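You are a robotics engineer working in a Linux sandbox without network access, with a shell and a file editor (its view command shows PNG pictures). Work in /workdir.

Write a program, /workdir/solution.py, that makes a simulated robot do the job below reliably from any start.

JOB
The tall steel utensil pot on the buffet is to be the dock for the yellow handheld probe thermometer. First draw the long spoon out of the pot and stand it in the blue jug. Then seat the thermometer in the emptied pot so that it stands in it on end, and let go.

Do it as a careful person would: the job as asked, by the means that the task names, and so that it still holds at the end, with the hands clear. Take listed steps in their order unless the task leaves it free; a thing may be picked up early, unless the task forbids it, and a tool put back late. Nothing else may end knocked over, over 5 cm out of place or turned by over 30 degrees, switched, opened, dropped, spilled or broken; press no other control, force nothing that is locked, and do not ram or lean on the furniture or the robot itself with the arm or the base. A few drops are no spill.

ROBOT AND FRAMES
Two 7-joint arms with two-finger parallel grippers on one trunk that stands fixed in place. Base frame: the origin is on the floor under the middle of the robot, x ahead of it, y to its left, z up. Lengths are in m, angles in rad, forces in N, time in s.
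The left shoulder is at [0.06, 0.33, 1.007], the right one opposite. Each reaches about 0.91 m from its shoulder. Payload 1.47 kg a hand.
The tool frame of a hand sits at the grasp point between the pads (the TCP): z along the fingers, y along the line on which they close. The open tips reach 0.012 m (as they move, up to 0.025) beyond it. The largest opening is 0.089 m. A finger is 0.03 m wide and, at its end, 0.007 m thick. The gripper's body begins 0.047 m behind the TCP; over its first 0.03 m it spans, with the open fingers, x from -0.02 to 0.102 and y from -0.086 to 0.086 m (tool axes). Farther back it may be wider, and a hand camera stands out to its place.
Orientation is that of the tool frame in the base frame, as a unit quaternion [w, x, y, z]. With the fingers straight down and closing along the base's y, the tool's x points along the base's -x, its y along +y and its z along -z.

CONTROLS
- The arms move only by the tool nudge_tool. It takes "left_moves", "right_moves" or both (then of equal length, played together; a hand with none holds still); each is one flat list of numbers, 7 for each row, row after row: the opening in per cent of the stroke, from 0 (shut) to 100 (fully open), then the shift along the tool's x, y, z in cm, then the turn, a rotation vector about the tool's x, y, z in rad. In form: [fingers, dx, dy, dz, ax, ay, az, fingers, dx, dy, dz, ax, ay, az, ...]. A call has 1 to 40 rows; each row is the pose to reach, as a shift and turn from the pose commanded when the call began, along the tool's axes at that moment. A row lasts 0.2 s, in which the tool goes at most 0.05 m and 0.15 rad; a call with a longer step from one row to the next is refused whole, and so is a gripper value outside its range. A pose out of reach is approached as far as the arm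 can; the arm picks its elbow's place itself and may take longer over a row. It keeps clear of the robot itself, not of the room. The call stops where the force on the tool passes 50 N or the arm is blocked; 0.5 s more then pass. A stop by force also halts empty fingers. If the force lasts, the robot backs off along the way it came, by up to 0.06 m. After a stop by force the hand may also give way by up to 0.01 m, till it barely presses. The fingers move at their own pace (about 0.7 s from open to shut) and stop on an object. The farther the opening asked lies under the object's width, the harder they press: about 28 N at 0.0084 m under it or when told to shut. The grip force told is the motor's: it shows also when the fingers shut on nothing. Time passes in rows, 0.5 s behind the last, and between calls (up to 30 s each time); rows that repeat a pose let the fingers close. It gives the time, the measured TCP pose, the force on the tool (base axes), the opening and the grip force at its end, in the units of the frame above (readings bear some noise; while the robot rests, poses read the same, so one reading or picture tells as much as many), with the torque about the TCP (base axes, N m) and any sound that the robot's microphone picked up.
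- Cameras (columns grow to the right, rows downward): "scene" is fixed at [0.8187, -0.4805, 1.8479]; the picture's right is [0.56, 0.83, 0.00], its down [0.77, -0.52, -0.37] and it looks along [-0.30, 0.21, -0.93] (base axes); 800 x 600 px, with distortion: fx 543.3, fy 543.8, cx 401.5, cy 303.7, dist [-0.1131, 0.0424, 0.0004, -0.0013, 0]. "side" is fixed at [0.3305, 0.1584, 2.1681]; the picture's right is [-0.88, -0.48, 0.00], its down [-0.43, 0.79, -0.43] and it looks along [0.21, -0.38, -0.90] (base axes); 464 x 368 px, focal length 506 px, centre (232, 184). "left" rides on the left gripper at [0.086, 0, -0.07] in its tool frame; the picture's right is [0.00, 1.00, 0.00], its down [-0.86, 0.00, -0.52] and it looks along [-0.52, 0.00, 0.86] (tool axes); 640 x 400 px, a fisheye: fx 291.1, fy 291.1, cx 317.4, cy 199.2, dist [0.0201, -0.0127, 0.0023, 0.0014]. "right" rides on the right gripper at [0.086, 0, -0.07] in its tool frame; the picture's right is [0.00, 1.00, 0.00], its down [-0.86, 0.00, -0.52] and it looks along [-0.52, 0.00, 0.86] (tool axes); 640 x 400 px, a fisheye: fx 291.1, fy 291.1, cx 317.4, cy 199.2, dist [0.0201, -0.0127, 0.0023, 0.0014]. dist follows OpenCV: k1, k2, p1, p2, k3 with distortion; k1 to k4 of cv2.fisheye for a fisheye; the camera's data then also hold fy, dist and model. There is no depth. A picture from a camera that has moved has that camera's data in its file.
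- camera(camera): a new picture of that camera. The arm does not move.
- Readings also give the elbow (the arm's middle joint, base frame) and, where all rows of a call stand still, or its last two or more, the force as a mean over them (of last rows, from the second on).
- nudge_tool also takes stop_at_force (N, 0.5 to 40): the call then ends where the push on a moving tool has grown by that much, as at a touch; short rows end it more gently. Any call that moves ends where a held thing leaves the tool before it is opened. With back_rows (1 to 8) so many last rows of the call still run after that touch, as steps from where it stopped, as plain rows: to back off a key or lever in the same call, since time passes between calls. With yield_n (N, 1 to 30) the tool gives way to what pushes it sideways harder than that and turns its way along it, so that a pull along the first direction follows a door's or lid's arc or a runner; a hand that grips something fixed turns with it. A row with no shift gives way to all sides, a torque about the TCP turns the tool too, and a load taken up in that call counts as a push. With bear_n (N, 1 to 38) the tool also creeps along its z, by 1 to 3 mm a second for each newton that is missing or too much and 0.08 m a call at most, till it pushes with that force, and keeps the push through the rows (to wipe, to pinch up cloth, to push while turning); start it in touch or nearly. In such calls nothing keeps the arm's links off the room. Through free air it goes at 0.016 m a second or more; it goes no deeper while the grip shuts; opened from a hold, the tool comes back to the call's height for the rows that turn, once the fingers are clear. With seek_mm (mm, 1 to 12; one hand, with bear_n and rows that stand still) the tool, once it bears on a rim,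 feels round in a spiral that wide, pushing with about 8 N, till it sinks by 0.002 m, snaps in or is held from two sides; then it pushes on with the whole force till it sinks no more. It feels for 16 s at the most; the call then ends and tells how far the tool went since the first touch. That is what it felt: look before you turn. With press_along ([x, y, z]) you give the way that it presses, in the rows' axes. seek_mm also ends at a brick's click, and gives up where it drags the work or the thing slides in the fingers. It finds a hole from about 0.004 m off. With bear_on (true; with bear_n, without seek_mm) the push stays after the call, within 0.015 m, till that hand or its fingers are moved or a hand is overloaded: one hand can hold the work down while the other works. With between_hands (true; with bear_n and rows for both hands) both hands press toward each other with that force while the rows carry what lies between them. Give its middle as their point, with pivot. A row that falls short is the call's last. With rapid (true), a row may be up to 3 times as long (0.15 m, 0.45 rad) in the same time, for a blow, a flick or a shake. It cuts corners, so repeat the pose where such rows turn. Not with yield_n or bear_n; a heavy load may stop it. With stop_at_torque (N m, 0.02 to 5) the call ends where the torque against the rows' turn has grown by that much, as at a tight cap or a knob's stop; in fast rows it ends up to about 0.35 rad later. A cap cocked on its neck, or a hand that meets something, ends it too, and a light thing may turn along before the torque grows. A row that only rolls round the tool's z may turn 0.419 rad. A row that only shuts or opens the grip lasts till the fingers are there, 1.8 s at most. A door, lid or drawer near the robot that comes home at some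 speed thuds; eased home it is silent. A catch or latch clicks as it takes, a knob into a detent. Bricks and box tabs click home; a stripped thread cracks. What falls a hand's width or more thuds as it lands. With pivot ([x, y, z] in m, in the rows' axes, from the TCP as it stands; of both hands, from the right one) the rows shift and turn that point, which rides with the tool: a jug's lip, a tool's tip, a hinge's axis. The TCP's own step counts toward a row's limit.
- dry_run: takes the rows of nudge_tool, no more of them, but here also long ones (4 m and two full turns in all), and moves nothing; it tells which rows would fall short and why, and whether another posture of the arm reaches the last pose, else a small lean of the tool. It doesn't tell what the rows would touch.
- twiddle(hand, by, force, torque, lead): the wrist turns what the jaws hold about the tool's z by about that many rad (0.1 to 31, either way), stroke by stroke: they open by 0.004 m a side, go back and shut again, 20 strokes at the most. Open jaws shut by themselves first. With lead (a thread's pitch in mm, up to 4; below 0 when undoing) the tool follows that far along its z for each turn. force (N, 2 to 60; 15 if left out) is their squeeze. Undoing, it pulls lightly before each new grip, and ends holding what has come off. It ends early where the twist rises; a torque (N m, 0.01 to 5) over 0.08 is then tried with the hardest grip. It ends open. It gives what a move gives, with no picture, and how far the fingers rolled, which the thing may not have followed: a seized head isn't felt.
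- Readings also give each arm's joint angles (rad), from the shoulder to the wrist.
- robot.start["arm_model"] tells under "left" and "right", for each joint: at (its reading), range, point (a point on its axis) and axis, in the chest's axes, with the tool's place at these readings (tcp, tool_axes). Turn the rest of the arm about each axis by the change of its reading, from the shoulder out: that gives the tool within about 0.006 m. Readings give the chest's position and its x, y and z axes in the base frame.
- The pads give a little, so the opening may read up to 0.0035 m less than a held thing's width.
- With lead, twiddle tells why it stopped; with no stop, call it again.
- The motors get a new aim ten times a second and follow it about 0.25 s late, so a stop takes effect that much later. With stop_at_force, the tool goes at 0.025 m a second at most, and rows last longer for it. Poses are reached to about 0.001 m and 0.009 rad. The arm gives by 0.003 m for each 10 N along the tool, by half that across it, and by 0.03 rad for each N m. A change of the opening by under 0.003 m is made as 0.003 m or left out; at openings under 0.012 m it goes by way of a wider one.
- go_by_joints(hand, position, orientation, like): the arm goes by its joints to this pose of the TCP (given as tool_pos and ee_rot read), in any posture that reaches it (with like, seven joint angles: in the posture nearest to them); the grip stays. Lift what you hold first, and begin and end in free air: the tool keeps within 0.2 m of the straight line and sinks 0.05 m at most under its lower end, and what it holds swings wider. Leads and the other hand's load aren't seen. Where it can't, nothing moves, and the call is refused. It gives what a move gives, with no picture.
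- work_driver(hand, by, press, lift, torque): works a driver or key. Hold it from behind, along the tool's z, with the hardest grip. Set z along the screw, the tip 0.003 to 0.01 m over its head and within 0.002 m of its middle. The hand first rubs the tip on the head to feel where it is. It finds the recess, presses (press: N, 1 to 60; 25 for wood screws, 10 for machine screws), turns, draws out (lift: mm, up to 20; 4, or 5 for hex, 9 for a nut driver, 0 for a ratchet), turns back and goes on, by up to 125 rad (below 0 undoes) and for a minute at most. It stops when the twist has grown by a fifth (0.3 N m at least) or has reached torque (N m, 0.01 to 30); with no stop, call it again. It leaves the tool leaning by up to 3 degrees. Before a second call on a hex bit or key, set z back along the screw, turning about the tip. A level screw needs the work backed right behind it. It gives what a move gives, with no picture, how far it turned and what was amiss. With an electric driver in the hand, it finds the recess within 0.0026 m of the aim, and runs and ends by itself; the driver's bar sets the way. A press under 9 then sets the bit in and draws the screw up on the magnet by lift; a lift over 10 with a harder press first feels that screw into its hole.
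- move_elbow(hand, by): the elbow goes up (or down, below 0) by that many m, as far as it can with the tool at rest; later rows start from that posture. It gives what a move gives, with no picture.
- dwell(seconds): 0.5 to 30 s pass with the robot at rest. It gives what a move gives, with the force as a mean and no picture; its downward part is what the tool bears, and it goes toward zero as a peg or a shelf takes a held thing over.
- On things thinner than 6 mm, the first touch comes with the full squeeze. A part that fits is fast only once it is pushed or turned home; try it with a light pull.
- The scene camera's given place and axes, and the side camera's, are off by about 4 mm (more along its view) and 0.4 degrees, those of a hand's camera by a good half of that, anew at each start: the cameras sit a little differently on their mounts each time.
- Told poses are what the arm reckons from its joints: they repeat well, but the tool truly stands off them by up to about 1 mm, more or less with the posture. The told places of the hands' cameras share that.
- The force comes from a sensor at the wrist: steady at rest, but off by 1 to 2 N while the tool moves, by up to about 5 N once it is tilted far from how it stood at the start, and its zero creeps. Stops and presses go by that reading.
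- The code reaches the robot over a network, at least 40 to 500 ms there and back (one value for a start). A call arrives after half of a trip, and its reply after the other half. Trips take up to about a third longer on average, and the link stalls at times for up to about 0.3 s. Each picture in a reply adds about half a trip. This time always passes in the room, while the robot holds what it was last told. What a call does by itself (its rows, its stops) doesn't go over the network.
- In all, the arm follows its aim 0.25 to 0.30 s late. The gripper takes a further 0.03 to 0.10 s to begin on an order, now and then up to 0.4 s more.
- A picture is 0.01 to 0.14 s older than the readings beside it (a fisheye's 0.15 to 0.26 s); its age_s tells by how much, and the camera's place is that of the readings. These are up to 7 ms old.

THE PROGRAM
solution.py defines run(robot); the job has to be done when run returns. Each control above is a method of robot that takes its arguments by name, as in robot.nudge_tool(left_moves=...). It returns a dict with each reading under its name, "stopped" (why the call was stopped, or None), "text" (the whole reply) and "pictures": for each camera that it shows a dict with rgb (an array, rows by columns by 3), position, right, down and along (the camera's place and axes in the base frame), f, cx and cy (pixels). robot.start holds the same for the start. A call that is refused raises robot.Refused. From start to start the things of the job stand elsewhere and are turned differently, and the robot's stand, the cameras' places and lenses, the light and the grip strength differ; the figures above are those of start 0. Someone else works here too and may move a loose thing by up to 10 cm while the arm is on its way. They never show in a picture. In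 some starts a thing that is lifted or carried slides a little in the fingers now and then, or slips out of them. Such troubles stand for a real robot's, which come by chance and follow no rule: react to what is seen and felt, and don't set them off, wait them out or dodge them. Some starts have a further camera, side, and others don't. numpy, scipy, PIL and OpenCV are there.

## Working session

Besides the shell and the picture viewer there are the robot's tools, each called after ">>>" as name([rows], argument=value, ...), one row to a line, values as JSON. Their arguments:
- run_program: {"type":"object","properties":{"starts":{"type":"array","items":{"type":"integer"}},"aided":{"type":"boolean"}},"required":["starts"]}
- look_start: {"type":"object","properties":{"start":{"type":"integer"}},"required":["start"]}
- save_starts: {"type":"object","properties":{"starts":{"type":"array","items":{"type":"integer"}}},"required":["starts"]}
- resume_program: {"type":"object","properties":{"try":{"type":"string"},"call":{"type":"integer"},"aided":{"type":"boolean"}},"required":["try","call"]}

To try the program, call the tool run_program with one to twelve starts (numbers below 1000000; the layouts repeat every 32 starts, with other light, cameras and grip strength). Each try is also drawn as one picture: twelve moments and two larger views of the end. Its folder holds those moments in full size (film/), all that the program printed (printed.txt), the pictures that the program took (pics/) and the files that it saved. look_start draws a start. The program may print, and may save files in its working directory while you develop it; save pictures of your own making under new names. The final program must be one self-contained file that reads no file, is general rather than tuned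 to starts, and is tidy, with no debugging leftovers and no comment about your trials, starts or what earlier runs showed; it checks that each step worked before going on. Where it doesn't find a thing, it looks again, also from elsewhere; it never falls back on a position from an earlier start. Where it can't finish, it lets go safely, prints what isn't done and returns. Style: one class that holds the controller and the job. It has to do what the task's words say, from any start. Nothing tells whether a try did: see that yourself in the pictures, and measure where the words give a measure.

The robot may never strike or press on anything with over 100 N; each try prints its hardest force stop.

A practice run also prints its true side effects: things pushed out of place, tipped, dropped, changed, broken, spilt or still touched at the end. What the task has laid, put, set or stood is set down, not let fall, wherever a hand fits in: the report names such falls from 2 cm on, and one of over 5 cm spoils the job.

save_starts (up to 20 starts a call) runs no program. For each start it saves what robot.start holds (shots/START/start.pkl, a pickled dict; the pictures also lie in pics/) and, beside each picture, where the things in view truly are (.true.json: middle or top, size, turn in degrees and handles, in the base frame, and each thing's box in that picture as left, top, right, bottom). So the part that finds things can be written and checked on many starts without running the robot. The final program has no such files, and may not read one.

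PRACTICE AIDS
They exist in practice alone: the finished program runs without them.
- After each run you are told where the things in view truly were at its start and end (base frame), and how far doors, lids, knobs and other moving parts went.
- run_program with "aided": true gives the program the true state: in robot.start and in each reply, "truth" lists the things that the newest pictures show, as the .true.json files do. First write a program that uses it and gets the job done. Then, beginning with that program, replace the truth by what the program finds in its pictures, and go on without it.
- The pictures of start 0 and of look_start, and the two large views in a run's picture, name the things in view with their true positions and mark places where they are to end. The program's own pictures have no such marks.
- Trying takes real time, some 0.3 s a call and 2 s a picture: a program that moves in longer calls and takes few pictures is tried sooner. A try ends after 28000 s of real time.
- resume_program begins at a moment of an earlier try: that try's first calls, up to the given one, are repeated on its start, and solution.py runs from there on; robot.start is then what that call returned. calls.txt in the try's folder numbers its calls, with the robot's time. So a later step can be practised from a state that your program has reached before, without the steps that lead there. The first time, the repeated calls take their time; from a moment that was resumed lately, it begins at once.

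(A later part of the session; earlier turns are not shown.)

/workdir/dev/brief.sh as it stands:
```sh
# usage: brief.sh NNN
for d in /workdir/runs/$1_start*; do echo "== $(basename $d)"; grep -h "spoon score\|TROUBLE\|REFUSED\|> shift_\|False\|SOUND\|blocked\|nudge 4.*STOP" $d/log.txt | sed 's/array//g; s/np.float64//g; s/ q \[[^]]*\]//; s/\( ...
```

>>> run_program(starts=[18,50,47,33,40,0,17], aided=true)

```text
start 18: the program ran to its end; ended at 704 s after 436 calls; force stops 0; side effects: none; picture: runs/020_start18/film.png
truly, at the start (base frame, m): long spoon middle [0.78, -0.227, 1.02], turned 110.0 degrees; spare jug top [0.575, -0.157, 0.905], turned 15.0 degrees; probe thermometer middle [0.366, -0.43, 0.909], turned 82.0 degrees; utensil pot top [0.792, -0.26, 0.904], turned 90.0 degrees; cheese slice middle [0.349, 0.039, 0.927], turned 66.0 degrees; margarine tub lid middle [0.468, 0.019, 0.961], turned -66.0 degrees; cheese slice middle [0.349, 0.059, 0.924], turned 40.0 degrees; cheese slice middle [0.351, 0.037, 0.918], turned -12.0 degrees; cheese slice middle [0.361, 0.05, 0.921], turned 14.0 degrees; cheese slice middle [0.347, 0.057, 0.915], turned -38.0 degrees; cheese slice middle [0.353, 0.037, 0.909], turned -90.0 degrees; cheese slice middle [0.36, 0.054, 0.912], turned -64.0 degrees; cream cheese tub lid middle [0.468, 0.114, 0.981], turned -75.0 degrees; thermometer button middle [0.355, -0.514, 0.921], slid to -0.0 (shut 0.0, open 0.003); margarine tub middle [0.468, 0.019, 0.933], turned -66.0 degrees; cheese platter middle [0.408, 0.054, 0.908], turned -90.0 degrees
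truly, at the end (base frame, m): long spoon middle [0.607, -0.14, 1.02], turned 145.0 degrees; spare jug top [0.575, -0.157, 0.905], turned 15.0 degrees; probe thermometer middle [0.778, -0.267, 1.067], turned -160.0 degrees; utensil pot top [0.792, -0.26, 0.904], turned 89.0 degrees; enamel jug middle [0.553, -0.163, 0.975], turned 15.0 degrees; cream cheese tub lid middle [0.468, 0.114, 0.981], turned -75.0 degrees; jam pouch middle [0.591, -0.389, 0.977], turned -96.0 degrees; napkin wad middle [0.384, 0.456, 0.983], turned -90.0 degrees; cheese slice middle [0.349, 0.059, 0.924], turned 40.0 degrees; jam pouch middle [0.643, -0.389, 0.977], turned -96.0 degrees; cream cheese tub middle [0.468, 0.114, 0.943], turned -75.0 degrees; napkin wad middle [0.384, 0.473, 0.98], turned -90.0 degrees; cheese slice middle [0.349, 0.039, 0.927], turned 66.0 degrees; cheese slice middle [0.361, 0.05, 0.921], turned 14.0 degrees; cheese slice middle [0.347, 0.057, 0.915], turned -38.0 degrees; cheese slice middle [0.36, 0.054, 0.912], turned -64.0 degrees
truly, parts that move: thermometer button slides from 0 (shut) to 3 (open) mm: -0 at the start, -0 to -0 on the way, -0 at the end; bread tongs arm turns from 0 (shut) to 14 (open) degrees: -0 at the start, -0 to -0 on the way, -0 at the end; toaster lever slides from 0 (shut) to 76 (open) mm: -0 at the start, -0 to -0 on the way, -0 at the end; toaster browning dial turns from 0 (shut) to 250 (open) degrees: 100 at the start, 100 to 100 on the way, 100 at the end; toaster cancel button slides from 0 (shut) to 2 (open) mm: -0 at the start, -0 to -0 on the way, -0 at the end; toaster oven temperature dial turns from 0 (shut) to 270 (open) degrees: 0 at the start, 0 to 0 on the way, 0 at the end; bread box lid turns from 0 (shut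) to 88 (open) degrees: -0 at the start, -0 to -0 on the way, -0 at the end
trouble: dock_thermometer the held thing slipped out of the fingers
trouble: dock_thermometer the held thing slipped out of the fingers
trouble: dock_thermometer the held thing slipped out of the fingers
trouble: dock_thermometer the held thing slipped out of the fingers
trouble: dock_thermometer the pot was not found
trouble: recover the held thing slipped out of the fingers
trouble: dock_thermometer the pot was not found

start 50: the program ran to its end; ended at 216 s after 146 calls; force stops 0; side effects: none; picture: runs/020_start50/film.png
truly, at the start (base frame, m): long spoon middle [0.78, -0.227, 1.02], turned 110.0 degrees; spare jug top [0.575, -0.157, 0.905], turned 15.0 degrees; probe thermometer middle [0.366, -0.43, 0.909], turned 83.0 degrees; utensil pot top [0.792, -0.26, 0.904], turned 90.0 degrees; margarine tub lid middle [0.468, 0.019, 0.961], turned -66.0 degrees; cream cheese tub lid middle [0.468, 0.114, 0.981], turned -75.0 degrees; cheese slice middle [0.349, 0.039, 0.927], turned 66.0 degrees; margarine tub middle [0.468, 0.019, 0.933], turned -66.0 degrees; cheese slice middle [0.349, 0.059, 0.924], turned 40.0 degrees; cheese slice middle [0.361, 0.05, 0.921], turned 14.0 degrees; cheese slice middle [0.351, 0.037, 0.918], turned -12.0 degrees; cheese slice middle [0.347, 0.057, 0.915], turned -38.0 degrees; cream cheese tub middle [0.468, 0.114, 0.943], turned -75.0 degrees; cheese slice middle [0.36, 0.054, 0.912], turned -64.0 degrees; cheese slice middle [0.353, 0.037, 0.909], turned -90.0 degrees; cheese platter middle [0.408, 0.054, 0.908], turned -90.0 degrees
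truly, at the end (base frame, m): long spoon middle [0.605, -0.139, 1.021], turned -147.0 degrees; spare jug top [0.575, -0.157, 0.905], turned 15.0 degrees; probe thermometer middle [0.799, -0.263, 1.002], turned 22.0 degrees; utensil pot top [0.801, -0.257, 0.904], turned 87.0 degrees; enamel jug middle [0.553, -0.163, 0.975], turned 15.0 degrees; cream cheese tub lid middle [0.468, 0.114, 0.981], turned -75.0 degrees; thermometer button middle [0.753, -0.282, 1.071], slid to -0.0 (shut 0.0, open 0.003); jam pouch middle [0.591, -0.388, 0.977], turned -96.0 degrees; napkin wad middle [0.384, 0.456, 0.983], turned -90.0 degrees; cheese slice middle [0.349, 0.059, 0.924], turned 40.0 degrees; jam pouch middle [0.643, -0.388, 0.977], turned -96.0 degrees; cream cheese tub middle [0.468, 0.114, 0.943], turned -75.0 degrees; napkin wad middle [0.384, 0.473, 0.98], turned -90.0 degrees; cheese slice middle [0.349, 0.039, 0.927], turned 66.0 degrees; cheese slice middle [0.361, 0.05, 0.921], turned 14.0 degrees; cheese slice middle [0.347, 0.057, 0.915], turned -38.0 degrees
truly, parts that move: thermometer button slides from 0 (shut) to 3 (open) mm: -0 at the start, -0 to -0 on the way, -0 at the end; bread tongs arm turns from 0 (shut) to 14 (open) degrees: -0 at the start, -0 to -0 on the way, -0 at the end; toaster lever slides from 0 (shut) to 76 (open) mm: -0 at the start, -0 to -0 on the way, -0 at the end; toaster cancel button slides from 0 (shut) to 2 (open) mm: -0 at the start, -0 to -0 on the way, -0 at the end; toaster browning dial turns from 0 (shut) to 250 (open) degrees: 100 at the start, 100 to 100 on the way, 100 at the end; toaster oven temperature dial turns from 0 (shut) to 270 (open) degrees: 0 at the start, 0 to 0 on the way, 0 at the end

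start 47: the program ran to its end; ended at 238 s after 170 calls; force stops 0; side effects: none; picture: runs/020_start47/film.png
truly, at the start (base frame, m): long spoon middle [0.846, -0.231, 1.02], turned 21.0 degrees; spare jug top [0.461, -0.175, 0.905], turned -137.0 degrees; probe thermometer middle [0.336, -0.359, 0.909], turned 102.0 degrees; utensil pot top [0.813, -0.243, 0.904], turned 1.0 degrees; margarine tub lid middle [0.468, 0.069, 0.961], turned -66.0 degrees; enamel jug middle [0.478, -0.16, 0.975], turned -137.0 degrees; margarine tub middle [0.468, 0.069, 0.933], turned -66.0 degrees; cheese slice middle [0.349, 0.089, 0.927], turned 66.0 degrees; cheese slice middle [0.351, 0.087, 0.918], turned -12.0 degrees; cheese slice middle [0.361, 0.1, 0.921], turned 14.0 degrees; cream cheese tub lid middle [0.468, 0.164, 0.981], turned -75.0 degrees; cheese slice middle [0.349, 0.109, 0.924], turned 40.0 degrees; cheese slice middle [0.353, 0.087, 0.909], turned -90.0 degrees; thermometer button middle [0.354, -0.442, 0.921], slid to -0.0 (shut 0.0, open 0.003); cheese slice middle [0.36, 0.104, 0.912], turned -64.0 degrees; cheese slice middle [0.347, 0.107, 0.915], turned -38.0 degrees
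truly, at the end (base frame, m): long spoon middle [0.479, -0.147, 1.02], turned 58.0 degrees; spare jug top [0.461, -0.175, 0.905], turned -137.0 degrees; probe thermometer middle [0.845, -0.233, 1.014], turned -147.0 degrees; utensil pot top [0.813, -0.243, 0.904], turned 1.0 degrees; enamel jug middle [0.478, -0.16, 0.975], turned -137.0 degrees; cream cheese tub lid middle [0.468, 0.164, 0.981], turned -75.0 degrees; jam pouch middle [0.591, -0.339, 0.977], turned -96.0 degrees; cheese slice middle [0.349, 0.109, 0.924], turned 40.0 degrees; jam pouch middle [0.643, -0.339, 0.977], turned -96.0 degrees; cheese slice middle [0.349, 0.089, 0.927], turned 66.0 degrees; cheese slice middle [0.361, 0.1, 0.921], turned 14.0 degrees; cheese slice middle [0.347, 0.107, 0.915], turned -38.0 degrees; cream cheese tub middle [0.468, 0.164, 0.943], turned -75.0 degrees; cheese slice middle [0.351, 0.087, 0.918], turned -12.0 degrees; margarine tub lid middle [0.468, 0.069, 0.961], turned -66.0 degrees; cheese slice middle [0.36, 0.104, 0.912], turned -64.0 degrees
truly, parts that move: thermometer button slides from 0 (shut) to 3 (open) mm: -0 at the start, -0 to -0 on the way, -0 at the end; bread tongs arm turns from 0 (shut) to 14 (open) degrees: -0 at the start, -0 to -0 on the way, -0 at the end; toaster cancel button slides from 0 (shut) to 2 (open) mm: -0 at the start, -0 to -0 on the way, -0 at the end; toaster browning dial turns from 0 (shut) to 250 (open) degrees: 100 at the start, 100 to 100 on the way, 100 at the end; toaster lever slides from 0 (shut) to 76 (open) mm: -0 at the start, -0 to -0 on the way, -0 at the end; bread box lid turns from 0 (shut) to 88 (open) degrees: -0 at the start, -0 to -0 on the way, -0 at the end
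trouble: dock_thermometer the thermometer is no longer where it was seen

start 33: the program ran to its end; ended at 254 s after 146 calls; force stops 0; side effects: none; picture: runs/020_start33/film.png
truly, at the start (base frame, m): long spoon middle [0.806, -0.244, 1.02], turned 115.0 degrees; spare jug top [0.504, -0.021, 0.905], turned 20.0 degrees; probe thermometer middle [0.335, -0.378, 0.909], turned 97.0 degrees; enamel jug middle [0.483, -0.029, 0.975], turned 20.0 degrees; thermometer button middle [0.345, -0.463, 0.921], slid to -0.0 (shut 0.0, open 0.003); margarine tub lid middle [0.468, 0.169, 0.961], turned -66.0 degrees; margarine tub middle [0.468, 0.169, 0.933], turned -66.0 degrees; cheese slice middle [0.349, 0.189, 0.927], turned 66.0 degrees; cheese slice middle [0.351, 0.187, 0.918], turned -12.0 degrees; cheese slice middle [0.353, 0.187, 0.909], turned -90.0 degrees; cheese slice middle [0.361, 0.2, 0.921], turned 14.0 degrees; cheese slice middle [0.349, 0.209, 0.924], turned 40.0 degrees; cheese slice middle [0.36, 0.204, 0.912], turned -64.0 degrees; cheese slice middle [0.347, 0.207, 0.915], turned -38.0 degrees; cheese platter middle [0.408, 0.204, 0.908], turned -90.0 degrees; bread tongs middle [0.556, -0.392, 0.907], turned -5.0 degrees
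truly, at the end (base frame, m): long spoon middle [0.529, 0.008, 1.022], turned -132.0 degrees; spare jug top [0.504, -0.021, 0.905], turned 20.0 degrees; probe thermometer middle [0.851, -0.268, 1.014], turned -163.0 degrees; cream cheese tub lid middle [0.468, 0.264, 0.981], turned -75.0 degrees; jam pouch middle [0.591, -0.238, 0.977], turned -96.0 degrees; cheese slice middle [0.349, 0.189, 0.927], turned 66.0 degrees; cheese slice middle [0.349, 0.209, 0.924], turned 40.0 degrees; margarine tub lid middle [0.468, 0.169, 0.961], turned -66.0 degrees; cheese slice middle [0.361, 0.2, 0.921], turned 14.0 degrees; cheese slice middle [0.351, 0.187, 0.918], turned -12.0 degrees; cheese slice middle [0.347, 0.207, 0.915], turned -38.0 degrees; cheese slice middle [0.36, 0.204, 0.912], turned -64.0 degrees; jam pouch middle [0.643, -0.238, 0.977], turned -96.0 degrees; cheese slice middle [0.353, 0.187, 0.909], turned -90.0 degrees; cream cheese tub middle [0.468, 0.264, 0.943], turned -75.0 degrees; cheese platter middle [0.408, 0.204, 0.908], turned -90.0 degrees
truly, parts that move: thermometer button slides from 0 (shut) to 3 (open) mm: -0 at the start, -0 to -0 on the way, -0 at the end; bread tongs arm turns from 0 (shut) to 14 (open) degrees: -0 at the start, -0 to -0 on the way, -0 at the end; toaster lever slides from 0 (shut) to 76 (open) mm: -0 at the start, -0 to -0 on the way, -0 at the end; toaster browning dial turns from 0 (shut) to 250 (open) degrees: 100 at the start, 100 to 100 on the way, 100 at the end; toaster cancel button slides from 0 (shut) to 2 (open) mm: -0 at the start, -0 to -0 on the way, -0 at the end; bread box lid turns from 0 (shut) to 88 (open) degrees: -0 at the start, -0 to -0 on the way, -0 at the end; toaster oven temperature dial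 turns from 0 (shut) to 270 (open) degrees: 0 at the start, 0 to 0 on the way, 0 at the end; toaster oven timer dial turns from 0 (shut) to 270 (open) degrees: -0 at the start, -0 to -0 on the way, -0 at the end

start 40: the program ran to its end; ended at 251 s after 185 calls; force stops 0; side effects: none; picture: runs/020_start40/film.png
truly, at the start (base frame, m): long spoon middle [0.658, -0.138, 1.02], turned 136.0 degrees; spare jug top [0.46, -0.113, 0.905], turned 124.0 degrees; probe thermometer middle [0.351, -0.41, 0.909], turned 161.0 degrees; utensil pot top [0.683, -0.162, 0.904], turned 116.0 degrees; margarine tub lid middle [0.418, 0.069, 0.961], turned -66.0 degrees; thermometer button middle [0.432, -0.437, 0.921], slid to -0.0 (shut 0.0, open 0.003); jam pouch middle [0.541, -0.339, 0.977], turned -96.0 degrees; cheese slice middle [0.299, 0.089, 0.927], turned 66.0 degrees; cream cheese tub lid middle [0.418, 0.164, 0.981], turned -75.0 degrees; enamel jug middle [0.473, -0.132, 0.975], turned 124.0 degrees; margarine tub middle [0.418, 0.069, 0.933], turned -66.0 degrees; cheese slice middle [0.301, 0.087, 0.918], turned -12.0 degrees; cheese slice middle [0.311, 0.1, 0.921], turned 14.0 degrees; cheese slice middle [0.299, 0.109, 0.924], turned 40.0 degrees; cheese slice middle [0.303, 0.087, 0.909], turned -90.0 degrees; cheese slice middle [0.297, 0.107, 0.915], turned -38.0 degrees
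truly, at the end (base frame, m): long spoon middle [0.477, -0.081, 1.021], turned -118.0 degrees; spare jug top [0.46, -0.112, 0.905], turned 123.0 degrees; probe thermometer middle [0.69, -0.16, 1.002], turned 31.0 degrees; thermometer button middle [0.647, -0.185, 1.072], slid to -0.0 (shut 0.0, open 0.003); cream cheese tub lid middle [0.418, 0.164, 0.981], turned -75.0 degrees; enamel jug middle [0.472, -0.131, 0.975], turned 123.0 degrees; jam pouch middle [0.541, -0.339, 0.977], turned -96.0 degrees; jam pouch middle [0.593, -0.339, 0.977], turned -96.0 degrees; cream cheese tub middle [0.418, 0.164, 0.943], turned -75.0 degrees; margarine tub lid middle [0.418, 0.069, 0.961], turned -66.0 degrees; cheese slice middle [0.299, 0.109, 0.924], turned 40.0 degrees; cheese slice middle [0.299, 0.089, 0.927], turned 66.0 degrees; cheese slice middle [0.311, 0.1, 0.921], turned 14.0 degrees; jam pouch middle [0.645, -0.339, 0.977], turned -96.0 degrees; cheese slice middle [0.297, 0.107, 0.915], turned -38.0 degrees; cheese slice middle [0.301, 0.087, 0.918], turned -12.0 degrees
truly, parts that move: thermometer button slides from 0 (shut) to 3 (open) mm: -0 at the start, -0 to -0 on the way, -0 at the end; bread tongs arm turns from 0 (shut) to 14 (open) degrees: -0 at the start, -0 to -0 on the way, -0 at the end; toaster cancel button slides from 0 (shut) to 2 (open) mm: -0 at the start, -0 to -0 on the way, -0 at the end; toaster lever slides from 0 (shut) to 76 (open) mm: -0 at the start, -0 to -0 on the way, -0 at the end; toaster browning dial turns from 0 (shut) to 250 (open) degrees: 100 at the start, 100 to 100 on the way, 100 at the end; bread box lid turns from 0 (shut) to 88 (open) degrees: -0 at the start, -0 to -0 on the way, -0 at the end
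trouble: dock_thermometer the thermometer is no longer where it was seen

start 0: the program ran to its end; ended at 223 s after 161 calls; force stops 0; side effects: none; picture: runs/020_start0/film.png
truly, at the start (base frame, m): long spoon middle [0.845, -0.312, 1.02], turned 61.0 degrees; probe thermometer middle [0.417, -0.415, 0.909], turned 140.0 degrees; utensil pot top [0.828, -0.343, 0.904], turned 41.0 degrees; cheese slice middle [0.349, 0.039, 0.927], turned 66.0 degrees; cheese slice middle [0.351, 0.037, 0.918], turned -12.0 degrees; cheese slice middle [0.349, 0.059, 0.924], turned 40.0 degrees; cheese slice middle [0.361, 0.05, 0.921], turned 14.0 degrees; margarine tub lid middle [0.468, 0.019, 0.961], turned -66.0 degrees; cheese slice middle [0.353, 0.037, 0.909], turned -90.0 degrees; cheese slice middle [0.347, 0.057, 0.915], turned -38.0 degrees; cheese slice middle [0.36, 0.054, 0.912], turned -64.0 degrees; cream cheese tub lid middle [0.468, 0.114, 0.981], turned -75.0 degrees; margarine tub middle [0.468, 0.019, 0.933], turned -66.0 degrees; cheese platter middle [0.408, 0.054, 0.908], turned -90.0 degrees; cream cheese tub middle [0.468, 0.114, 0.943], turned -75.0 degrees; enamel jug middle [0.615, -0.153, 0.975], turned 174.0 degrees
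truly, at the end (base frame, m): long spoon middle [0.62, -0.132, 1.02], turned 33.0 degrees; spare jug top [0.592, -0.151, 0.905], turned 174.0 degrees; probe thermometer middle [0.825, -0.346, 1.002], turned 15.0 degrees; cream cheese tub lid middle [0.468, 0.114, 0.981], turned -75.0 degrees; enamel jug middle [0.615, -0.153, 0.975], turned 174.0 degrees; jam pouch middle [0.591, -0.388, 0.977], turned -96.0 degrees; napkin wad middle [0.384, 0.456, 0.983], turned -90.0 degrees; thermometer button middle [0.777, -0.359, 1.071], slid to -0.0 (shut 0.0, open 0.003); jam pouch middle [0.643, -0.388, 0.977], turned -96.0 degrees; cheese slice middle [0.349, 0.059, 0.924], turned 40.0 degrees; cream cheese tub middle [0.468, 0.114, 0.943], turned -75.0 degrees; napkin wad middle [0.384, 0.473, 0.98], turned -90.0 degrees; cheese slice middle [0.349, 0.039, 0.927], turned 66.0 degrees; cheese slice middle [0.361, 0.05, 0.921], turned 14.0 degrees; cheese slice middle [0.347, 0.057, 0.915], turned -38.0 degrees; cheese slice middle [0.36, 0.054, 0.912], turned -64.0 degrees
truly, parts that move: thermometer button slides from 0 (shut) to 3 (open) mm: -0 at the start, -0 to -0 on the way, -0 at the end; toaster lever slides from 0 (shut) to 76 (open) mm: -0 at the start, -0 to -0 on the way, -0 at the end; toaster cancel button slides from 0 (shut) to 2 (open) mm: -0 at the start, -0 to -0 on the way, -0 at the end; toaster browning dial turns from 0 (shut) to 250 (open) degrees: 100 at the start, 100 to 100 on the way, 100 at the end; bread box lid turns from 0 (shut) to 88 (open) degrees: -0 at the start, -0 to -0 on the way, -0 at the end; bread tongs arm turns from 0 (shut) to 14 (open) degrees: -0 at the start, -0 to -0 on the way, -0 at the end

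start 17: the program ran to its end; ended at 1753 s after 1788 calls; force stops 0; side effects: long spoon is still touched; picture: runs/020_start17/film.png
truly, at the start (base frame, m): long spoon middle [0.843, -0.294, 1.02], turned 84.0 degrees; spare jug top [0.462, -0.259, 0.905], turned 95.0 degrees; probe thermometer middle [0.37, -0.53, 0.909], turned -90.0 degrees; utensil pot top [0.84, -0.329, 0.904], turned 64.0 degrees; cheese slice middle [0.349, 0.039, 0.927], turned 66.0 degrees; margarine tub lid middle [0.468, 0.019, 0.961], turned -66.0 degrees; cheese slice middle [0.351, 0.037, 0.918], turned -12.0 degrees; cheese slice middle [0.349, 0.059, 0.924], turned 40.0 degrees; cheese slice middle [0.361, 0.05, 0.921], turned 14.0 degrees; cheese slice middle [0.353, 0.037, 0.909], turned -90.0 degrees; cheese slice middle [0.347, 0.057, 0.915], turned -38.0 degrees; cheese slice middle [0.36, 0.054, 0.912], turned -64.0 degrees; cream cheese tub lid middle [0.468, 0.114, 0.981], turned -75.0 degrees; margarine tub middle [0.468, 0.019, 0.933], turned -66.0 degrees; cheese platter middle [0.408, 0.054, 0.908], turned -90.0 degrees; thermometer button middle [0.37, -0.445, 0.921], slid to -0.0 (shut 0.0, open 0.003)
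truly, at the end (base frame, m): long spoon middle [0.56, -0.38, 1.219], turned 17.0 degrees; spare jug top [0.462, -0.259, 0.905], turned 95.0 degrees; probe thermometer middle [0.37, -0.53, 0.909], turned -90.0 degrees; utensil pot top [0.84, -0.329, 0.904], turned 64.0 degrees; cream cheese tub lid middle [0.468, 0.114, 0.981], turned -75.0 degrees; jam pouch middle [0.591, -0.389, 0.977], turned -96.0 degrees; jam pouch middle [0.643, -0.389, 0.977], turned -96.0 degrees; jam pouch middle [0.695, -0.389, 0.977], turned -96.0 degrees; napkin wad middle [0.384, 0.456, 0.983], turned -90.0 degrees; enamel jug middle [0.464, -0.281, 0.975], turned 95.0 degrees; cheese slice middle [0.349, 0.059, 0.924], turned 40.0 degrees; cream cheese tub middle [0.468, 0.114, 0.943], turned -75.0 degrees; napkin wad middle [0.384, 0.473, 0.98], turned -90.0 degrees; cheese slice middle [0.349, 0.039, 0.927], turned 66.0 degrees; cheese slice middle [0.361, 0.05, 0.921], turned 14.0 degrees; cheese slice middle [0.347, 0.057, 0.915], turned -38.0 degrees
truly, parts that move: thermometer button slides from 0 (shut) to 3 (open) mm: -0 at the start, -0 to -0 on the way, -0 at the end; bread tongs arm turns from 0 (shut) to 14 (open) degrees: -0 at the start, -0 to -0 on the way, -0 at the end; bread box lid turns from 0 (shut) to 88 (open) degrees: -0 at the start, -0 to -0 on the way, -0 at the end; toaster browning dial turns from 0 (shut) to 250 (open) degrees: 100 at the start, 100 to 100 on the way, 100 at the end; toaster cancel button slides from 0 (shut) to 2 (open) mm: -0 at the start, -0 to -0 on the way, -0 at the end; toaster lever slides from 0 (shut) to 76 (open) mm: -0 at the start, -0 to -0 on the way, -0 at the end
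trouble: move_spoon the jug was not found
trouble: move_spoon the jug was not found
trouble: move_spoon the jug was not found
trouble: dock_thermometer the thermometer is not to be seen in the pot
trouble: dock_thermometer the thermometer is not to be seen in the pot
trouble: dock_thermometer the thermometer is not to be seen in the pot
trouble: dock_thermometer the thermometer is not to be seen in the pot
trouble: dock_thermometer the thermometer is not to be seen in the pot
trouble: dock_thermometer the thermometer is not to be seen in the pot
trouble: dock_thermometer the thermometer is not to be seen in the pot
trouble: dock_thermometer the thermometer is not to be seen in the pot
trouble: dock_thermometer the thermometer is not to be seen in the pot
trouble: dock_thermometer the thermometer is not to be seen in the pot
trouble: dock_thermometer the thermometer is not to be seen in the pot
trouble: dock_thermometer the thermometer is not to be seen in the pot
Not done: seating the thermometer in the pot (row 1 steps farther than a row can; nothing moved).
```

```bash
cd /workdir && sh dev/brief.sh 020 | cut -c1-200 | head -150
```

```text
== 020_start0
spoon score 0.252 next 0.174 
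spoon score 0.539 next 0.255 
spoon score 0.631 next 0.211 
spoon score 0.220 next 0.219 
> shift_thermometer []
159    camera right [('long spoon', [0.62, -0.132, 1.02], 33.0, 12), ('probe thermometer', [0.825, -0.346, 1.002], 15.0, 118)]
== 020_start17
spoon score 0.210 next 0.163 
spoon score 0.549 next 0.251 
TROUBLE move_spoon the jug was not found
84 REFUSED nudge_tool row 1 steps farther than a row can; nothing moved
TROUBLE move_spoon the jug was not found
121 REFUSED nudge_tool row 1 steps farther than a row can; nothing moved
spoon score 0.227 next 0.195 
spoon score 0.313 next 0.248 
160 REFUSED go_by_joints it found no way there; nothing moved
165 REFUSED nudge_tool row 1 steps farther than a row can; nothing moved
spoon score 0.254 next 0.242 
spoon score 0.307 next 0.217 
191 REFUSED go_by_joints it found no way there; nothing moved
196 REFUSED nudge_tool row 1 steps farther than a row can; nothing moved
TROUBLE move_spoon the jug was not found
236 REFUSED nudge_tool row 1 steps farther than a row can; nothing moved
spoon score 0.261 next 0.247 
spoon score 0.300 next 0.265 
294 REFUSED go_by_joints it found no way there; nothing moved
299 REFUSED nudge_tool row 1 steps farther than a row can; nothing moved
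spoon score 0.226 next 0.226 
spoon score 0.326 next 0.278 
325 REFUSED go_by_joints it found no way there; nothing moved
330 REFUSED nudge_tool row 1 steps farther than a row can; nothing moved
spoon score 0.291 next 0.283 
spoon score 0.282 next 0.262 
388 REFUSED go_by_joints it found no way there; nothing moved
393 REFUSED nudge_tool row 1 steps farther than a row can; nothing moved
spoon score 0.266 next 0.226 
spoon score 0.319 next 0.249 
419 REFUSED go_by_joints it found no way there; nothing moved
424 REFUSED nudge_tool row 1 steps farther than a row can; nothing moved
spoon score 0.358 next 0.289 
spoon score 0.309 next 0.227 
< thermometer_stands [] False
TROUBLE dock_thermometer the thermometer is not to be seen in the pot
559 REFUSED nudge_tool row 1 steps farther than a row can; nothing moved
< thermometer_stands [] False
TROUBLE dock_thermometer the thermometer is not to be seen in the pot
669 REFUSED nudge_tool row 1 steps farther than a row can; nothing moved
< thermometer_stands [] False
TROUBLE dock_thermometer the thermometer is not to be seen in the pot
787 REFUSED nudge_tool row 1 steps farther than a row can; nothing moved
< thermometer_stands [] False
TROUBLE dock_thermometer the thermometer is not to be seen in the pot
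897 REFUSED nudge_tool row 1 steps farther than a row can; nothing moved
< thermometer_stands [] False
TROUBLE dock_thermometer the thermometer is not to be seen in the pot
1007 REFUSED nudge_tool row 1 steps farther than a row can; nothing moved
< thermometer_stands [] False
TROUBLE dock_thermometer the thermometer is not to be seen in the pot
1117 REFUSED nudge_tool row 1 steps farther than a row can; nothing moved
< thermometer_stands [] False
TROUBLE dock_thermometer the thermometer is not to be seen in the pot
1227 REFUSED nudge_tool row 1 steps farther than a row can; nothing moved
< thermometer_stands [] False
TROUBLE dock_thermometer the thermometer is not to be seen in the pot
1337 REFUSED nudge_tool row 1 steps farther than a row can; nothing moved
< thermometer_stands [] False
TROUBLE dock_thermometer the thermometer is not to be seen in the pot
1455 REFUSED nudge_tool row 1 steps farther than a row can; nothing moved
< thermometer_stands [] False
TROUBLE dock_thermometer the thermometer is not to be seen in the pot
1565 REFUSED nudge_tool row 1 steps farther than a row can; nothing moved
< thermometer_stands [] False
TROUBLE dock_thermometer the thermometer is not to be seen in the pot
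1676 REFUSED nudge_tool row 1 steps farther than a row can; nothing moved
< thermometer_stands [] False
TROUBLE dock_thermometer the thermometer is not to be seen in the pot
1786 REFUSED nudge_tool row 1 steps farther than a row can; nothing moved
1781    camera right [('long spoon', [0.566, -0.388, 1.207], 15.0, 15), ('probe thermometer', [0.37, -0.53, 0.909], -90.0, 0)]
== 020_start18
spoon score 0.228 next 0.223 
spoon score 0.584 next 0.225 
spoon score 0.443 next 0.245 
spoon score 0.202 next 0.201 
TROUBLE dock_thermometer the held thing slipped out of the fingers
146 nudge t 214.6 [0.364, -0.511, 1.055] F [0.5, 0.0, -0.5] gap 0.0 16.3 elb 1.296 STOP stopped in row 6 (right hand): t
TROUBLE dock_thermometer the held thing slipped out of the fingers
TROUBLE dock_thermometer the held thing slipped out of the fingers
204 nudge t 302.1 [0.525, -0.397, 1.291] F [0.2, 0.3, 0.2] gap 0.0 14.0 elb 1.297 STOP stopped in row 15 (right hand): t
TROUBLE dock_thermometer the held thing slipped out of the fingers
< take_thermometer [] False
TROUBLE dock_thermometer the pot was not found
TROUBLE recover the held thing slipped out of the fingers
< take_thermometer [] False
TROUBLE dock_thermometer the pot was not found
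< take_thermometer [] False
434    camera right [('long spoon', [0.607, -0.14, 1.02], 145.0, 11), ('probe thermometer', [0.778, -0.267, 1.067], -160.0, 90)]
== 020_start33
spoon score 0.219 next 0.186 
spoon score 0.544 next 0.281 
spoon score 0.449 next 0.212 
spoon score 0.283 next 0.245 
144    camera right [('long spoon', [0.529, 0.008, 1.022], -132.0, 7), ('probe thermometer', [0.851, -0.268, 1.014], -163.0, 86)]
== 020_start40
spoon score 0.204 next 0.159 
spoon score 0.526 next 0.211 
spoon score 0.658 next 0.210 
spoon score 0.176 next 0.165 
< still_lies [] False
TROUBLE dock_thermometer the thermometer is no longer where it was seen
> shift_thermometer []
183    camera right [('long spoon', [0.477, -0.081, 1.021], -118.0, 11), ('probe thermometer', [0.69, -0.16, 1.002], 31.0, 118)]
== 020_start47
spoon score 0.209 next 0.155 
spoon score 0.426 next 0.226 
spoon score 0.643 next 0.222 
spoon score 0.182 next 0.182 
< still_lies [] False
TROUBLE dock_thermometer the thermometer is no longer where it was seen
168    camera right [('long spoon', [0.479, -0.147, 1.02], 58.0, 13), ('probe thermometer', [0.845, -0.233, 1.014], -147.0, 85)]
== 020_start50
spoon score 0.225 next 0.202 
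spoon score 0.593 next 0.210 
spoon score 0.577 next 0.213 
spoon score 0.276 next 0.189 
144    camera right [('long spoon', [0.605, -0.139, 1.021], -147.0, 10), ('probe thermometer', [0.799, -0.263, 1.002], 22.0, 118)]
```

View /workdir/runs/020_start18/film.png

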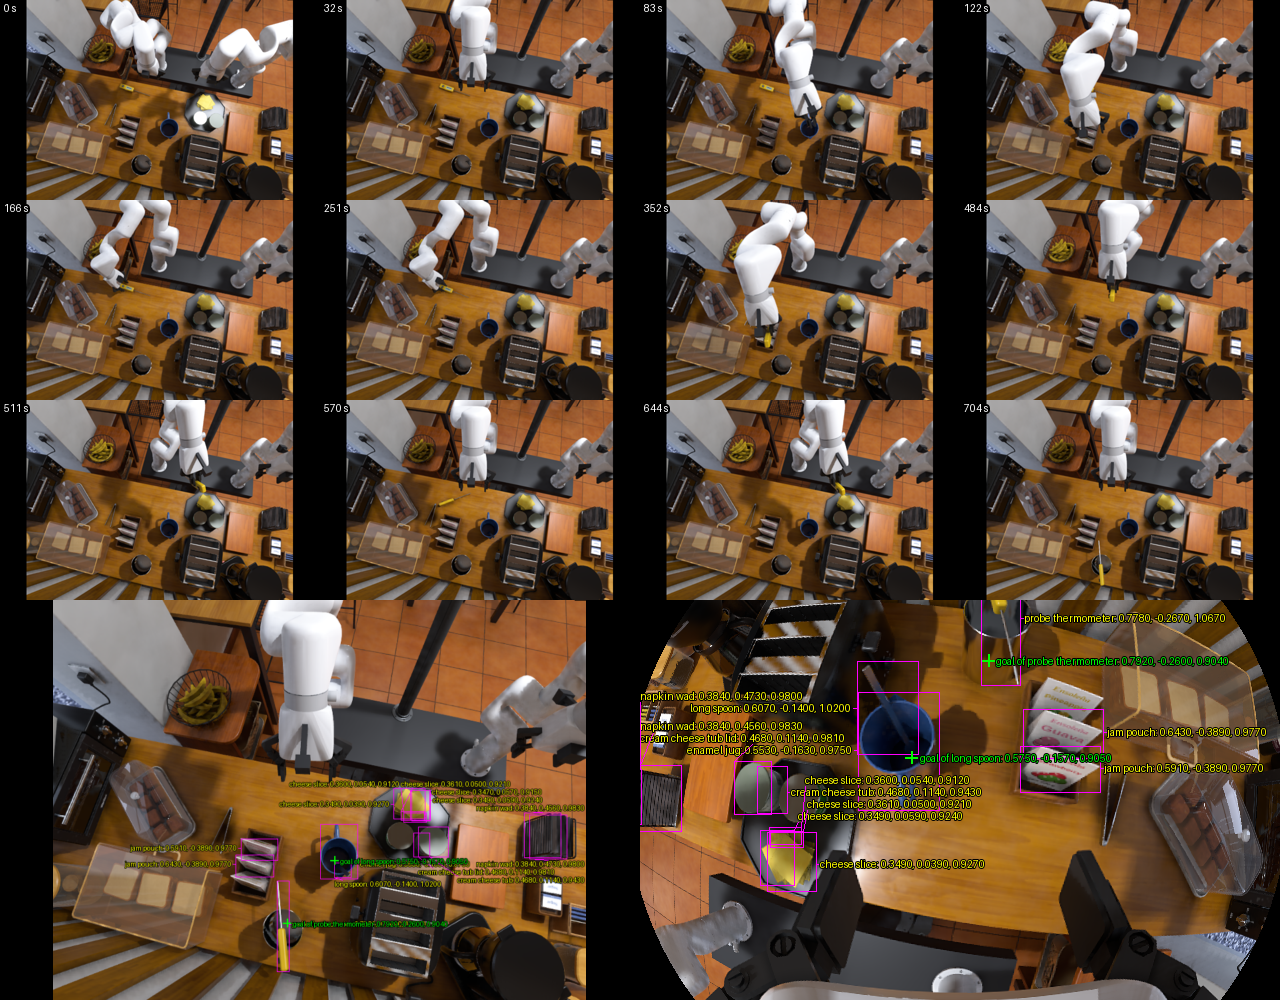

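```bash
cd /workdir && cat > dev/short.sh <<'EOF'
# usage: short.sh dir from to
awk -v a=$2 -v b=$3 '{ if ($1 ~ /^[0-9]+$/) n=$1; if (n>=a && n<=b) print }' /workdir/runs/$1/log.txt | sed "s/array//g; s/np.float64//g; s/ q \[[^]]*\]//; s/\([0-9]\.[0-9][0-9][0-9][0-9]\)[0-9]*/\1/g; s/  */ /g; s/'long spoon'/S/; s/'probe thermometer'/T/; s/ elb [0-9.]*//" | cut -c1-${4:-190}
EOF
sh dev/short.sh 020_start18 95 262 | grep -v "find_rims\|^> " | sed 's/(S, [^)]*), //'
```

```text
95 camera right [(T, [0.366, -0.43, 0.909], 82.0, 0)]
96 camera scene [(T, [0.366, -0.43, 0.909], 82.0, 0)]
97 camera side [(T, [0.366, -0.43, 0.909], 82.0, 0)]
< find_lying_thermometer [] None
< find_lying_thermometer [] (([ 0.3527, -0.4833, 0.9 ]), 1.4576)
98 go_by t 143.5 [0.3823, -0.3634, 1.235] F [0.3, 0.1, 0.3] gap 0.0887 0.0 
100 camera right [(T, [0.366, -0.43, 0.909], 82.0, 0)]
101 go_by t 147.1 [0.2704, -0.5759, 1.2347] F [0.4, 0.1, 0.0] gap 0.0887 0.0 
103 camera right [(T, [0.366, -0.43, 0.909], 82.0, 0)]
104 go_by t 150.4 [0.3259, -0.4687, 1.2346] F [0.4, 0.2, 0.3] gap 0.0887 0.0 
106 camera right [(T, [0.366, -0.43, 0.909], 82.0, 0)]
< find_lying_thermometer [] (([ 0.3562, -0.4895, 0.9 ]), 1.4464)
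< survey_thermometer [] ((([ 0.3562, -0.4895, 0.9 ]), 1.4464), 'room', (0.0), (0.298))
107 go_by t 154.4 [0.3534, -0.5145, 1.2351] F [0.5, 0.1, -0.2] gap 0.0887 0.1 
108 nudge t 156.1 [0.3521, -0.5141, 1.0701] F [0.3, 0.1, -0.1] gap 0.0561 0.0 
110 camera right [(T, [0.366, -0.43, 0.909], 82.0, 0)]
111 nudge 4 t 162.5 [0.3513, -0.5099, 0.9697] F [0.3, 0.1, -0.3] gap 0.0561 0.0 
113 camera right [(T, [0.366, -0.43, 0.909], 82.0, 0)]
< still_lies [] True
114 nudge 4 t 166.4 [0.3525, -0.5098, 0.9299] F [0.2, -0.1, -0.1] gap 0.0561 0.0 
115 nudge t 168.4 [0.3524, -0.5098, 0.9299] F [0.3, 0.1, -0.1] gap 0.032 19.2 
116 nudge t 169.5 [0.3524, -0.5098, 0.9299] F [0.4, 0.0, -0.1] gap 0.032 19.2 
< roomier_lie [] (([ 0.3756, -0.485 , 0.9 ]), (1.4343))
117 nudge t 172.4 [0.372, -0.5093, 0.9549] F [0.3, 0.0, -0.2] gap 0.0 14.5 STOP stopped in row 5 (right hand): the held thing left the tool; the commanded pose is now the measured one 
TROUBLE dock_thermometer the held thing slipped out of the fingers
118 nudge t 174.0 [0.372, -0.5094, 0.955] F [0.3, -0.1, -0.3] gap 0.0401 0.0 
119 nudge t 176.1 [0.372, -0.509, 1.2153] F [0.3, -0.1, -0.4] gap 0.0401 0.1 
120 nudge t 177.7 [0.3719, -0.5092, 1.2151] F [0.3, -0.2, -0.4] gap 0.0887 0.0 
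121 go_by t 180.0 [0.4539, -0.2595, 1.3003] F [0.8, 0.1, -0.1] gap 0.0887 0.1 
123 camera right [(T, [0.381, -0.432, 0.909], 80.0, 0)]
124 camera scene [(T, [0.381, -0.432, 0.909], 80.0, 0)]
125 camera side [(T, [0.381, -0.432, 0.909], 80.0, 0)]
< find_lying_thermometer [] None
< find_lying_thermometer [] (([ 0.3652, -0.4853, 0.9 ]), 1.3868)
126 go_by t 184.4 [0.3927, -0.3652, 1.2341] F [0.4, 0.1, -0.1] gap 0.0887 0.1 
128 camera right [(T, [0.381, -0.432, 0.909], 80.0, 0)]
129 go_by t 188.1 [0.284, -0.5781, 1.2352] F [0.3, 0.1, 0.1] gap 0.0887 0.0 
131 camera right [(T, [0.381, -0.432, 0.909], 80.0, 0)]
132 go_by t 191.2 [0.3384, -0.4713, 1.235] F [0.3, 0.0, 0.1] gap 0.0887 0.2 
134 camera right [(T, [0.381, -0.432, 0.909], 80.0, 0)]
< find_lying_thermometer [] (([ 0.3693, -0.4922, 0.9 ]), 1.3882)
< survey_thermometer [] ((([ 0.3693, -0.4922, 0.9 ]), 1.3882), 'room', (0.0), (0.298))
135 go_by t 195.3 [0.3646, -0.5174, 1.2354] F [0.4, 0.1, -0.4] gap 0.0887 0.0 
136 nudge t 197.0 [0.3648, -0.5175, 1.0698] F [-0.1, 0.0, 0.1] gap 0.0561 0.1 
138 camera right [(T, [0.381, -0.432, 0.909], 80.0, 0)]
139 nudge 4 t 203.4 [0.3639, -0.5116, 0.9699] F [0.2, 0.1, -0.4] gap 0.0561 0.0 
141 camera right [(T, [0.381, -0.432, 0.909], 80.0, 0)]
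< still_lies [] True
142 nudge 4 t 207.3 [0.3645, -0.5118, 0.9295] F [0.4, -0.2, -0.2] gap 0.0561 0.0 
143 nudge t 209.2 [0.3646, -0.5117, 0.9298] F [0.3, 0.1, -0.1] gap 0.032 19.6 
144 nudge t 210.4 [0.3646, -0.5118, 0.9298] F [0.5, -0.1, -0.2] gap 0.032 19.4 
< roomier_lie [] (([ 0.3686, -0.4869, 0.9 ]), (1.4016))
145 nudge t 212.7 [0.3645, -0.5119, 0.9549] F [0.4, 0.0, -1.0] gap 0.032 19.2 
146 nudge t 214.6 [0.3642, -0.5116, 1.0555] F [0.5, 0.0, -0.5] gap 0.0 16.3 STOP stopped in row 6 (right hand): the held thing left the tool; the commanded pose is now the measured one [('SO
TROUBLE dock_thermometer the held thing slipped out of the fingers
147 nudge t 216.2 [0.3642, -0.5117, 1.0554] F [0.3, 0.0, -0.4] gap 0.0401 0.1 
148 nudge t 218.1 [0.3637, -0.5109, 1.2154] F [0.3, 0.1, -0.5] gap 0.0401 0.1 
149 nudge t 219.7 [0.3637, -0.5109, 1.2152] F [0.3, 0.1, -0.5] gap 0.0887 0.0 
150 go_by t 222.1 [0.4539, -0.2603, 1.3004] F [0.6, 0.3, -0.1] gap 0.0887 0.0 
152 camera right [(T, [0.379, -0.435, 0.909], 81.0, 0)]
153 camera scene [(T, [0.379, -0.435, 0.909], 81.0, 0)]
154 camera side [(T, [0.379, -0.435, 0.909], 81.0, 0)]
< find_lying_thermometer [] None
< find_lying_thermometer [] (([ 0.3644, -0.4886, 0.9 ]), 1.4181)
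155 go_by t 226.4 [0.3931, -0.3689, 1.2346] F [0.3, 0.1, 0.2] gap 0.0887 0.0 
157 camera right [(T, [0.379, -0.435, 0.909], 81.0, 0)]
158 go_by t 230.3 [0.2823, -0.5811, 1.2351] F [0.1, 0.1, 0.3] gap 0.0887 0.0 
160 camera right [(T, [0.379, -0.435, 0.909], 81.0, 0)]
161 go_by t 233.4 [0.3377, -0.4739, 1.2348] F [0.3, 0.4, 0.1] gap 0.0887 0.0 
163 camera right [(T, [0.379, -0.435, 0.909], 81.0, 0)]
< find_lying_thermometer [] (([ 0.3682, -0.4953, 0.9 ]), 1.4219)
< survey_thermometer [] ((([ 0.3682, -0.4953, 0.9 ]), 1.4219), 'room', (0.0), (0.298))
164 go_by t 237.4 [0.3645, -0.5202, 1.2349] F [0.4, 0.0, -0.4] gap 0.0887 0.1 
165 nudge t 239.2 [0.3639, -0.5195, 1.07] F [0.7, 0.2, -0.4] gap 0.0561 0.1 
167 camera right [(T, [0.379, -0.435, 0.909], 81.0, 0)]
168 nudge 4 t 245.6 [0.3626, -0.5128, 0.9698] F [0.3, 0.1, -0.3] gap 0.0561 0.1 
170 camera right [(T, [0.379, -0.435, 0.909], 81.0, 0)]
< still_lies [] True
171 nudge 4 t 249.6 [0.3639, -0.5126, 0.9295] F [0.5, 0.0, -0.3] gap 0.0561 0.0 
172 nudge t 251.5 [0.3639, -0.5128, 0.93] F [0.2, 0.2, 0.6] gap 0.032 19.2 
173 nudge t 252.6 [0.3639, -0.5128, 0.93] F [0.3, 0.2, 0.7] gap 0.032 19.2 
< roomier_lie [] (([ 0.3678, -0.4882, 0.9 ]), (1.4157))
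174 nudge t 254.9 [0.365, -0.5132, 0.9548] F [0.2, 0.1, -0.5] gap 0.0092 2.9 STOP stopped in row 4 (right hand): the held thing left the tool; the commanded pose is now the measured one 
TROUBLE dock_thermometer the held thing slipped out of the fingers
175 nudge t 256.5 [0.3648, -0.5131, 0.9547] F [0.1, 0.1, -0.4] gap 0.0401 0.0 
176 nudge t 258.6 [0.365, -0.5127, 1.215] F [0.4, 0.3, -0.5] gap 0.0401 0.1 
177 nudge t 260.2 [0.365, -0.5128, 1.215] F [0.3, 0.1, -0.4] gap 0.0887 0.1 
178 go_by t 262.5 [0.4538, -0.2602, 1.3004] F [0.9, 0.6, 0.0] gap 0.0887 0.0 
180 camera right [(T, [0.376, -0.435, 0.909], 83.0, 0)]
181 camera scene [(T, [0.376, -0.435, 0.909], 83.0, 0)]
182 camera side [(T, [0.376, -0.435, 0.909], 83.0, 0)]
< find_lying_thermometer [] None
< find_lying_thermometer [] (([ 0.3643, -0.4884, 0.9 ]), 1.4553)
183 go_by t 266.9 [0.393, -0.3682, 1.2352] F [-0.2, 0.4, 0.1] gap 0.0887 0.2 
185 camera right [(T, [0.376, -0.435, 0.909], 83.0, 0)]
186 go_by t 270.7 [0.2822, -0.5812, 1.2345] F [0.1, 0.5, 0.2] gap 0.0887 0.0 
188 camera right [(T, [0.376, -0.435, 0.909], 83.0, 0)]
189 go_by t 273.8 [0.3376, -0.4744, 1.2349] F [0.1, 0.3, 0.2] gap 0.0887 0.0 
191 camera right [(T, [0.376, -0.435, 0.909], 83.0, 0)]
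< find_lying_thermometer [] (([ 0.3675, -0.4945, 0.9 ]), 1.4464)
< survey_thermometer [] ((([ 0.3675, -0.4945, 0.9 ]), 1.4464), 'room', (0.0), (0.298))
192 go_by t 277.8 [0.3647, -0.5194, 1.2351] F [0.5, 0.3, -0.3] gap 0.0887 0.0 
193 nudge t 279.6 [0.3645, -0.5193, 1.0693] F [-0.1, 0.0, -0.4] gap 0.0558 0.0 
195 camera right [(T, [0.376, -0.435, 0.909], 83.0, 0)]
196 nudge 4 t 285.9 [0.3635, -0.5152, 0.97] F [-0.1, 0.2, -0.4] gap 0.0558 0.1 
198 camera right [(T, [0.376, -0.435, 0.909], 83.0, 0)]
< still_lies [] True
199 nudge 4 t 289.9 [0.3633, -0.5152, 0.9296] F [0.4, 0.2, -0.2] gap 0.0558 0.1 
200 nudge t 291.8 [0.3633, -0.5151, 0.9299] F [0.4, 0.1, -0.1] gap 0.032 18.7 
201 nudge t 292.9 [0.3634, -0.5151, 0.9299] F [0.5, 0.3, -0.2] gap 0.032 19.5 
< roomier_lie [] (([ 0.3665, -0.49 , 0.9 ]), (1.4429))
202 nudge t 295.3 [0.3635, -0.5148, 0.9549] F [0.3, 0.1, -1.0] gap 0.032 19.4 
203 nudge t 298.7 [0.3624, -0.5146, 1.1864] F [0.2, 0.2, -0.9] gap 0.032 19.2 
< take_thermometer [] True
204 nudge t 302.1 [0.5257, -0.397, 1.2912] F [0.2, 0.3, 0.2] gap 0.0 14.0 STOP stopped in row 15 (right hand): the held thing left the tool; the commanded pose is now the measured one [('SOU
TROUBLE dock_thermometer the held thing slipped out of the fingers
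205 nudge t 303.7 [0.5256, -0.3969, 1.2911] F [0.1, 0.4, -0.1] gap 0.0401 0.1 
206 nudge t 305.3 [0.5256, -0.3969, 1.291] F [0.1, 0.4, -0.1] gap 0.0887 0.0 
207 go_by t 307.0 [0.4532, -0.2604, 1.2998] F [0.9, 0.5, 0.1] gap 0.0887 0.1 
209 camera right [(T, [0.452, -0.42, 0.916], 109.0, 90)]
210 camera scene [(T, [0.452, -0.42, 0.916], 109.0, 90)]
211 camera side [(T, [0.452, -0.42, 0.916], 109.0, 90)]
< find_lying_thermometer [] (([ 0.4697, -0.4811, 0.9 ]), 1.8545)
212 go_by t 310.9 [0.4829, -0.3581, 1.2344] F [0.3, 0.6, 0.2] gap 0.0887 0.0 
214 camera right [(T, [0.452, -0.42, 0.916], 109.0, 90)]
215 go_by t 314.4 [0.3995, -0.583, 1.2353] F [0.4, 0.5, 0.2] gap 0.0887 0.1 
217 camera right [(T, [0.452, -0.42, 0.916], 109.0, 90)]
218 go_by t 317.6 [0.4413, -0.4707, 1.235] F [0.3, 0.5, 0.0] gap 0.0887 0.1 
220 camera right [(T, [0.452, -0.42, 0.916], 109.0, 90)]
< find_lying_thermometer [] (([ 0.4691, -0.4766, 0.9 ]), 1.9010)
< survey_thermometer [] ((([ 0.4691, -0.4766, 0.9 ]), 1.9010), 'room', (0.0), (0.302))
221 go_by t 321.4 [0.4498, -0.4892, 1.2356] F [0.7, 0.3, -0.5] gap 0.0887 0.2 
222 nudge t 323.1 [0.4766, -0.4998, 1.0699] F [0.4, 0.0, 0.2] gap 0.0561 0.0 
224 camera right [(T, [0.452, -0.42, 0.916], 109.0, 90)]
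225 nudge 4 t 329.7 [0.4743, -0.4902, 0.9701] F [0.2, 0.1, -0.5] gap 0.0561 0.0 
227 camera right [(T, [0.452, -0.42, 0.916], 109.0, 90)]
< still_lies [] True
228 nudge 4 t 333.6 [0.4733, -0.4903, 0.9297] F [0.1, 0.2, -0.1] gap 0.0558 0.1 
229 nudge t 335.0 [0.4734, -0.4901, 0.9299] F [0.2, 0.2, -0.1] gap 0.0275 0.2 
230 nudge t 336.4 [0.4734, -0.4902, 0.9299] F [0.2, 0.2, -0.1] gap 0.0496 0.0 
231 nudge 4 t 338.2 [0.4649, -0.4648, 0.9382] F [0.5, 0.1, -0.3] gap 0.0496 0.2 
232 nudge t 339.8 [0.4652, -0.4648, 0.9385] F [0.6, 0.2, -0.5] gap 0.018 19.5 
< roomier_lie [] (([ 0.4659, -0.4665, 0.9 ]), (1.6323))
233 nudge t 343.0 [0.466, -0.4655, 0.9634] F [0.3, 0.1, -1.3] gap 0.018 20.6 
234 nudge t 346.3 [0.4656, -0.4643, 1.1851] F [0.4, 0.3, -1.4] gap 0.018 19.7 
< take_thermometer [] False
235 nudge t 352.0 [0.641, -0.3146, 1.3192] F [1.0, 0.5, -0.5] gap 0.018 20.0 
237 camera right [(T, [0.633, -0.319, 1.265], -160.0, 90)]
238 nudge t 356.0 [0.4544, -0.261, 1.3154] F [1.1, 0.2, -0.6] gap 0.018 20.6 
240 camera right [(T, [0.44, -0.264, 1.26], -170.0, 90)]
241 camera scene [(T, [0.44, -0.264, 1.26], -170.0, 90)]
242 camera side [(T, [0.44, -0.264, 1.26], -170.0, 90)]
243 nudge t 361.6 [0.6364, -0.3145, 1.3197] F [1.4, 0.7, 0.2] gap 0.018 19.7 
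245 camera right [(T, [0.625, -0.32, 1.263], -161.0, 90)]
246 nudge t 367.2 [0.4349, -0.4665, 1.3149] F [0.7, 0.1, -0.2] gap 0.018 20.0 
248 camera right [(T, [0.419, -0.462, 1.259], 160.0, 90)]
249 camera scene [(T, [0.419, -0.462, 1.259], 160.0, 90)]
250 camera side [(T, [0.419, -0.462, 1.259], 160.0, 90)]
251 nudge t 375.1 [0.6342, -0.316, 1.3213] F [1.1, 0.2, -0.7] gap 0.018 19.9 
253 camera right [(T, [0.62, -0.322, 1.264], -161.0, 90)]
254 nudge t 381.6 [0.3888, -0.1, 1.3127] F [1.0, 0.2, -0.9] gap 0.018 19.6 
256 camera right [(T, [0.374, -0.112, 1.256], -145.0, 90)]
257 camera scene [(T, [0.374, -0.112, 1.256], -145.0, 90)]
258 camera side [(T, [0.374, -0.112, 1.256], -145.0, 90)]
259 nudge t 389.5 [0.6388, -0.3129, 1.3213] F [1.4, 0.5, -0.3] gap 0.018 19.9 
261 camera right [(T, [0.621, -0.32, 1.263], -160.0, 90)]
262 nudge t 395.1 [0.3411, -0.6116, 1.316] F [0.4, 0.7, -0.3] gap 0.018 20.0 
```

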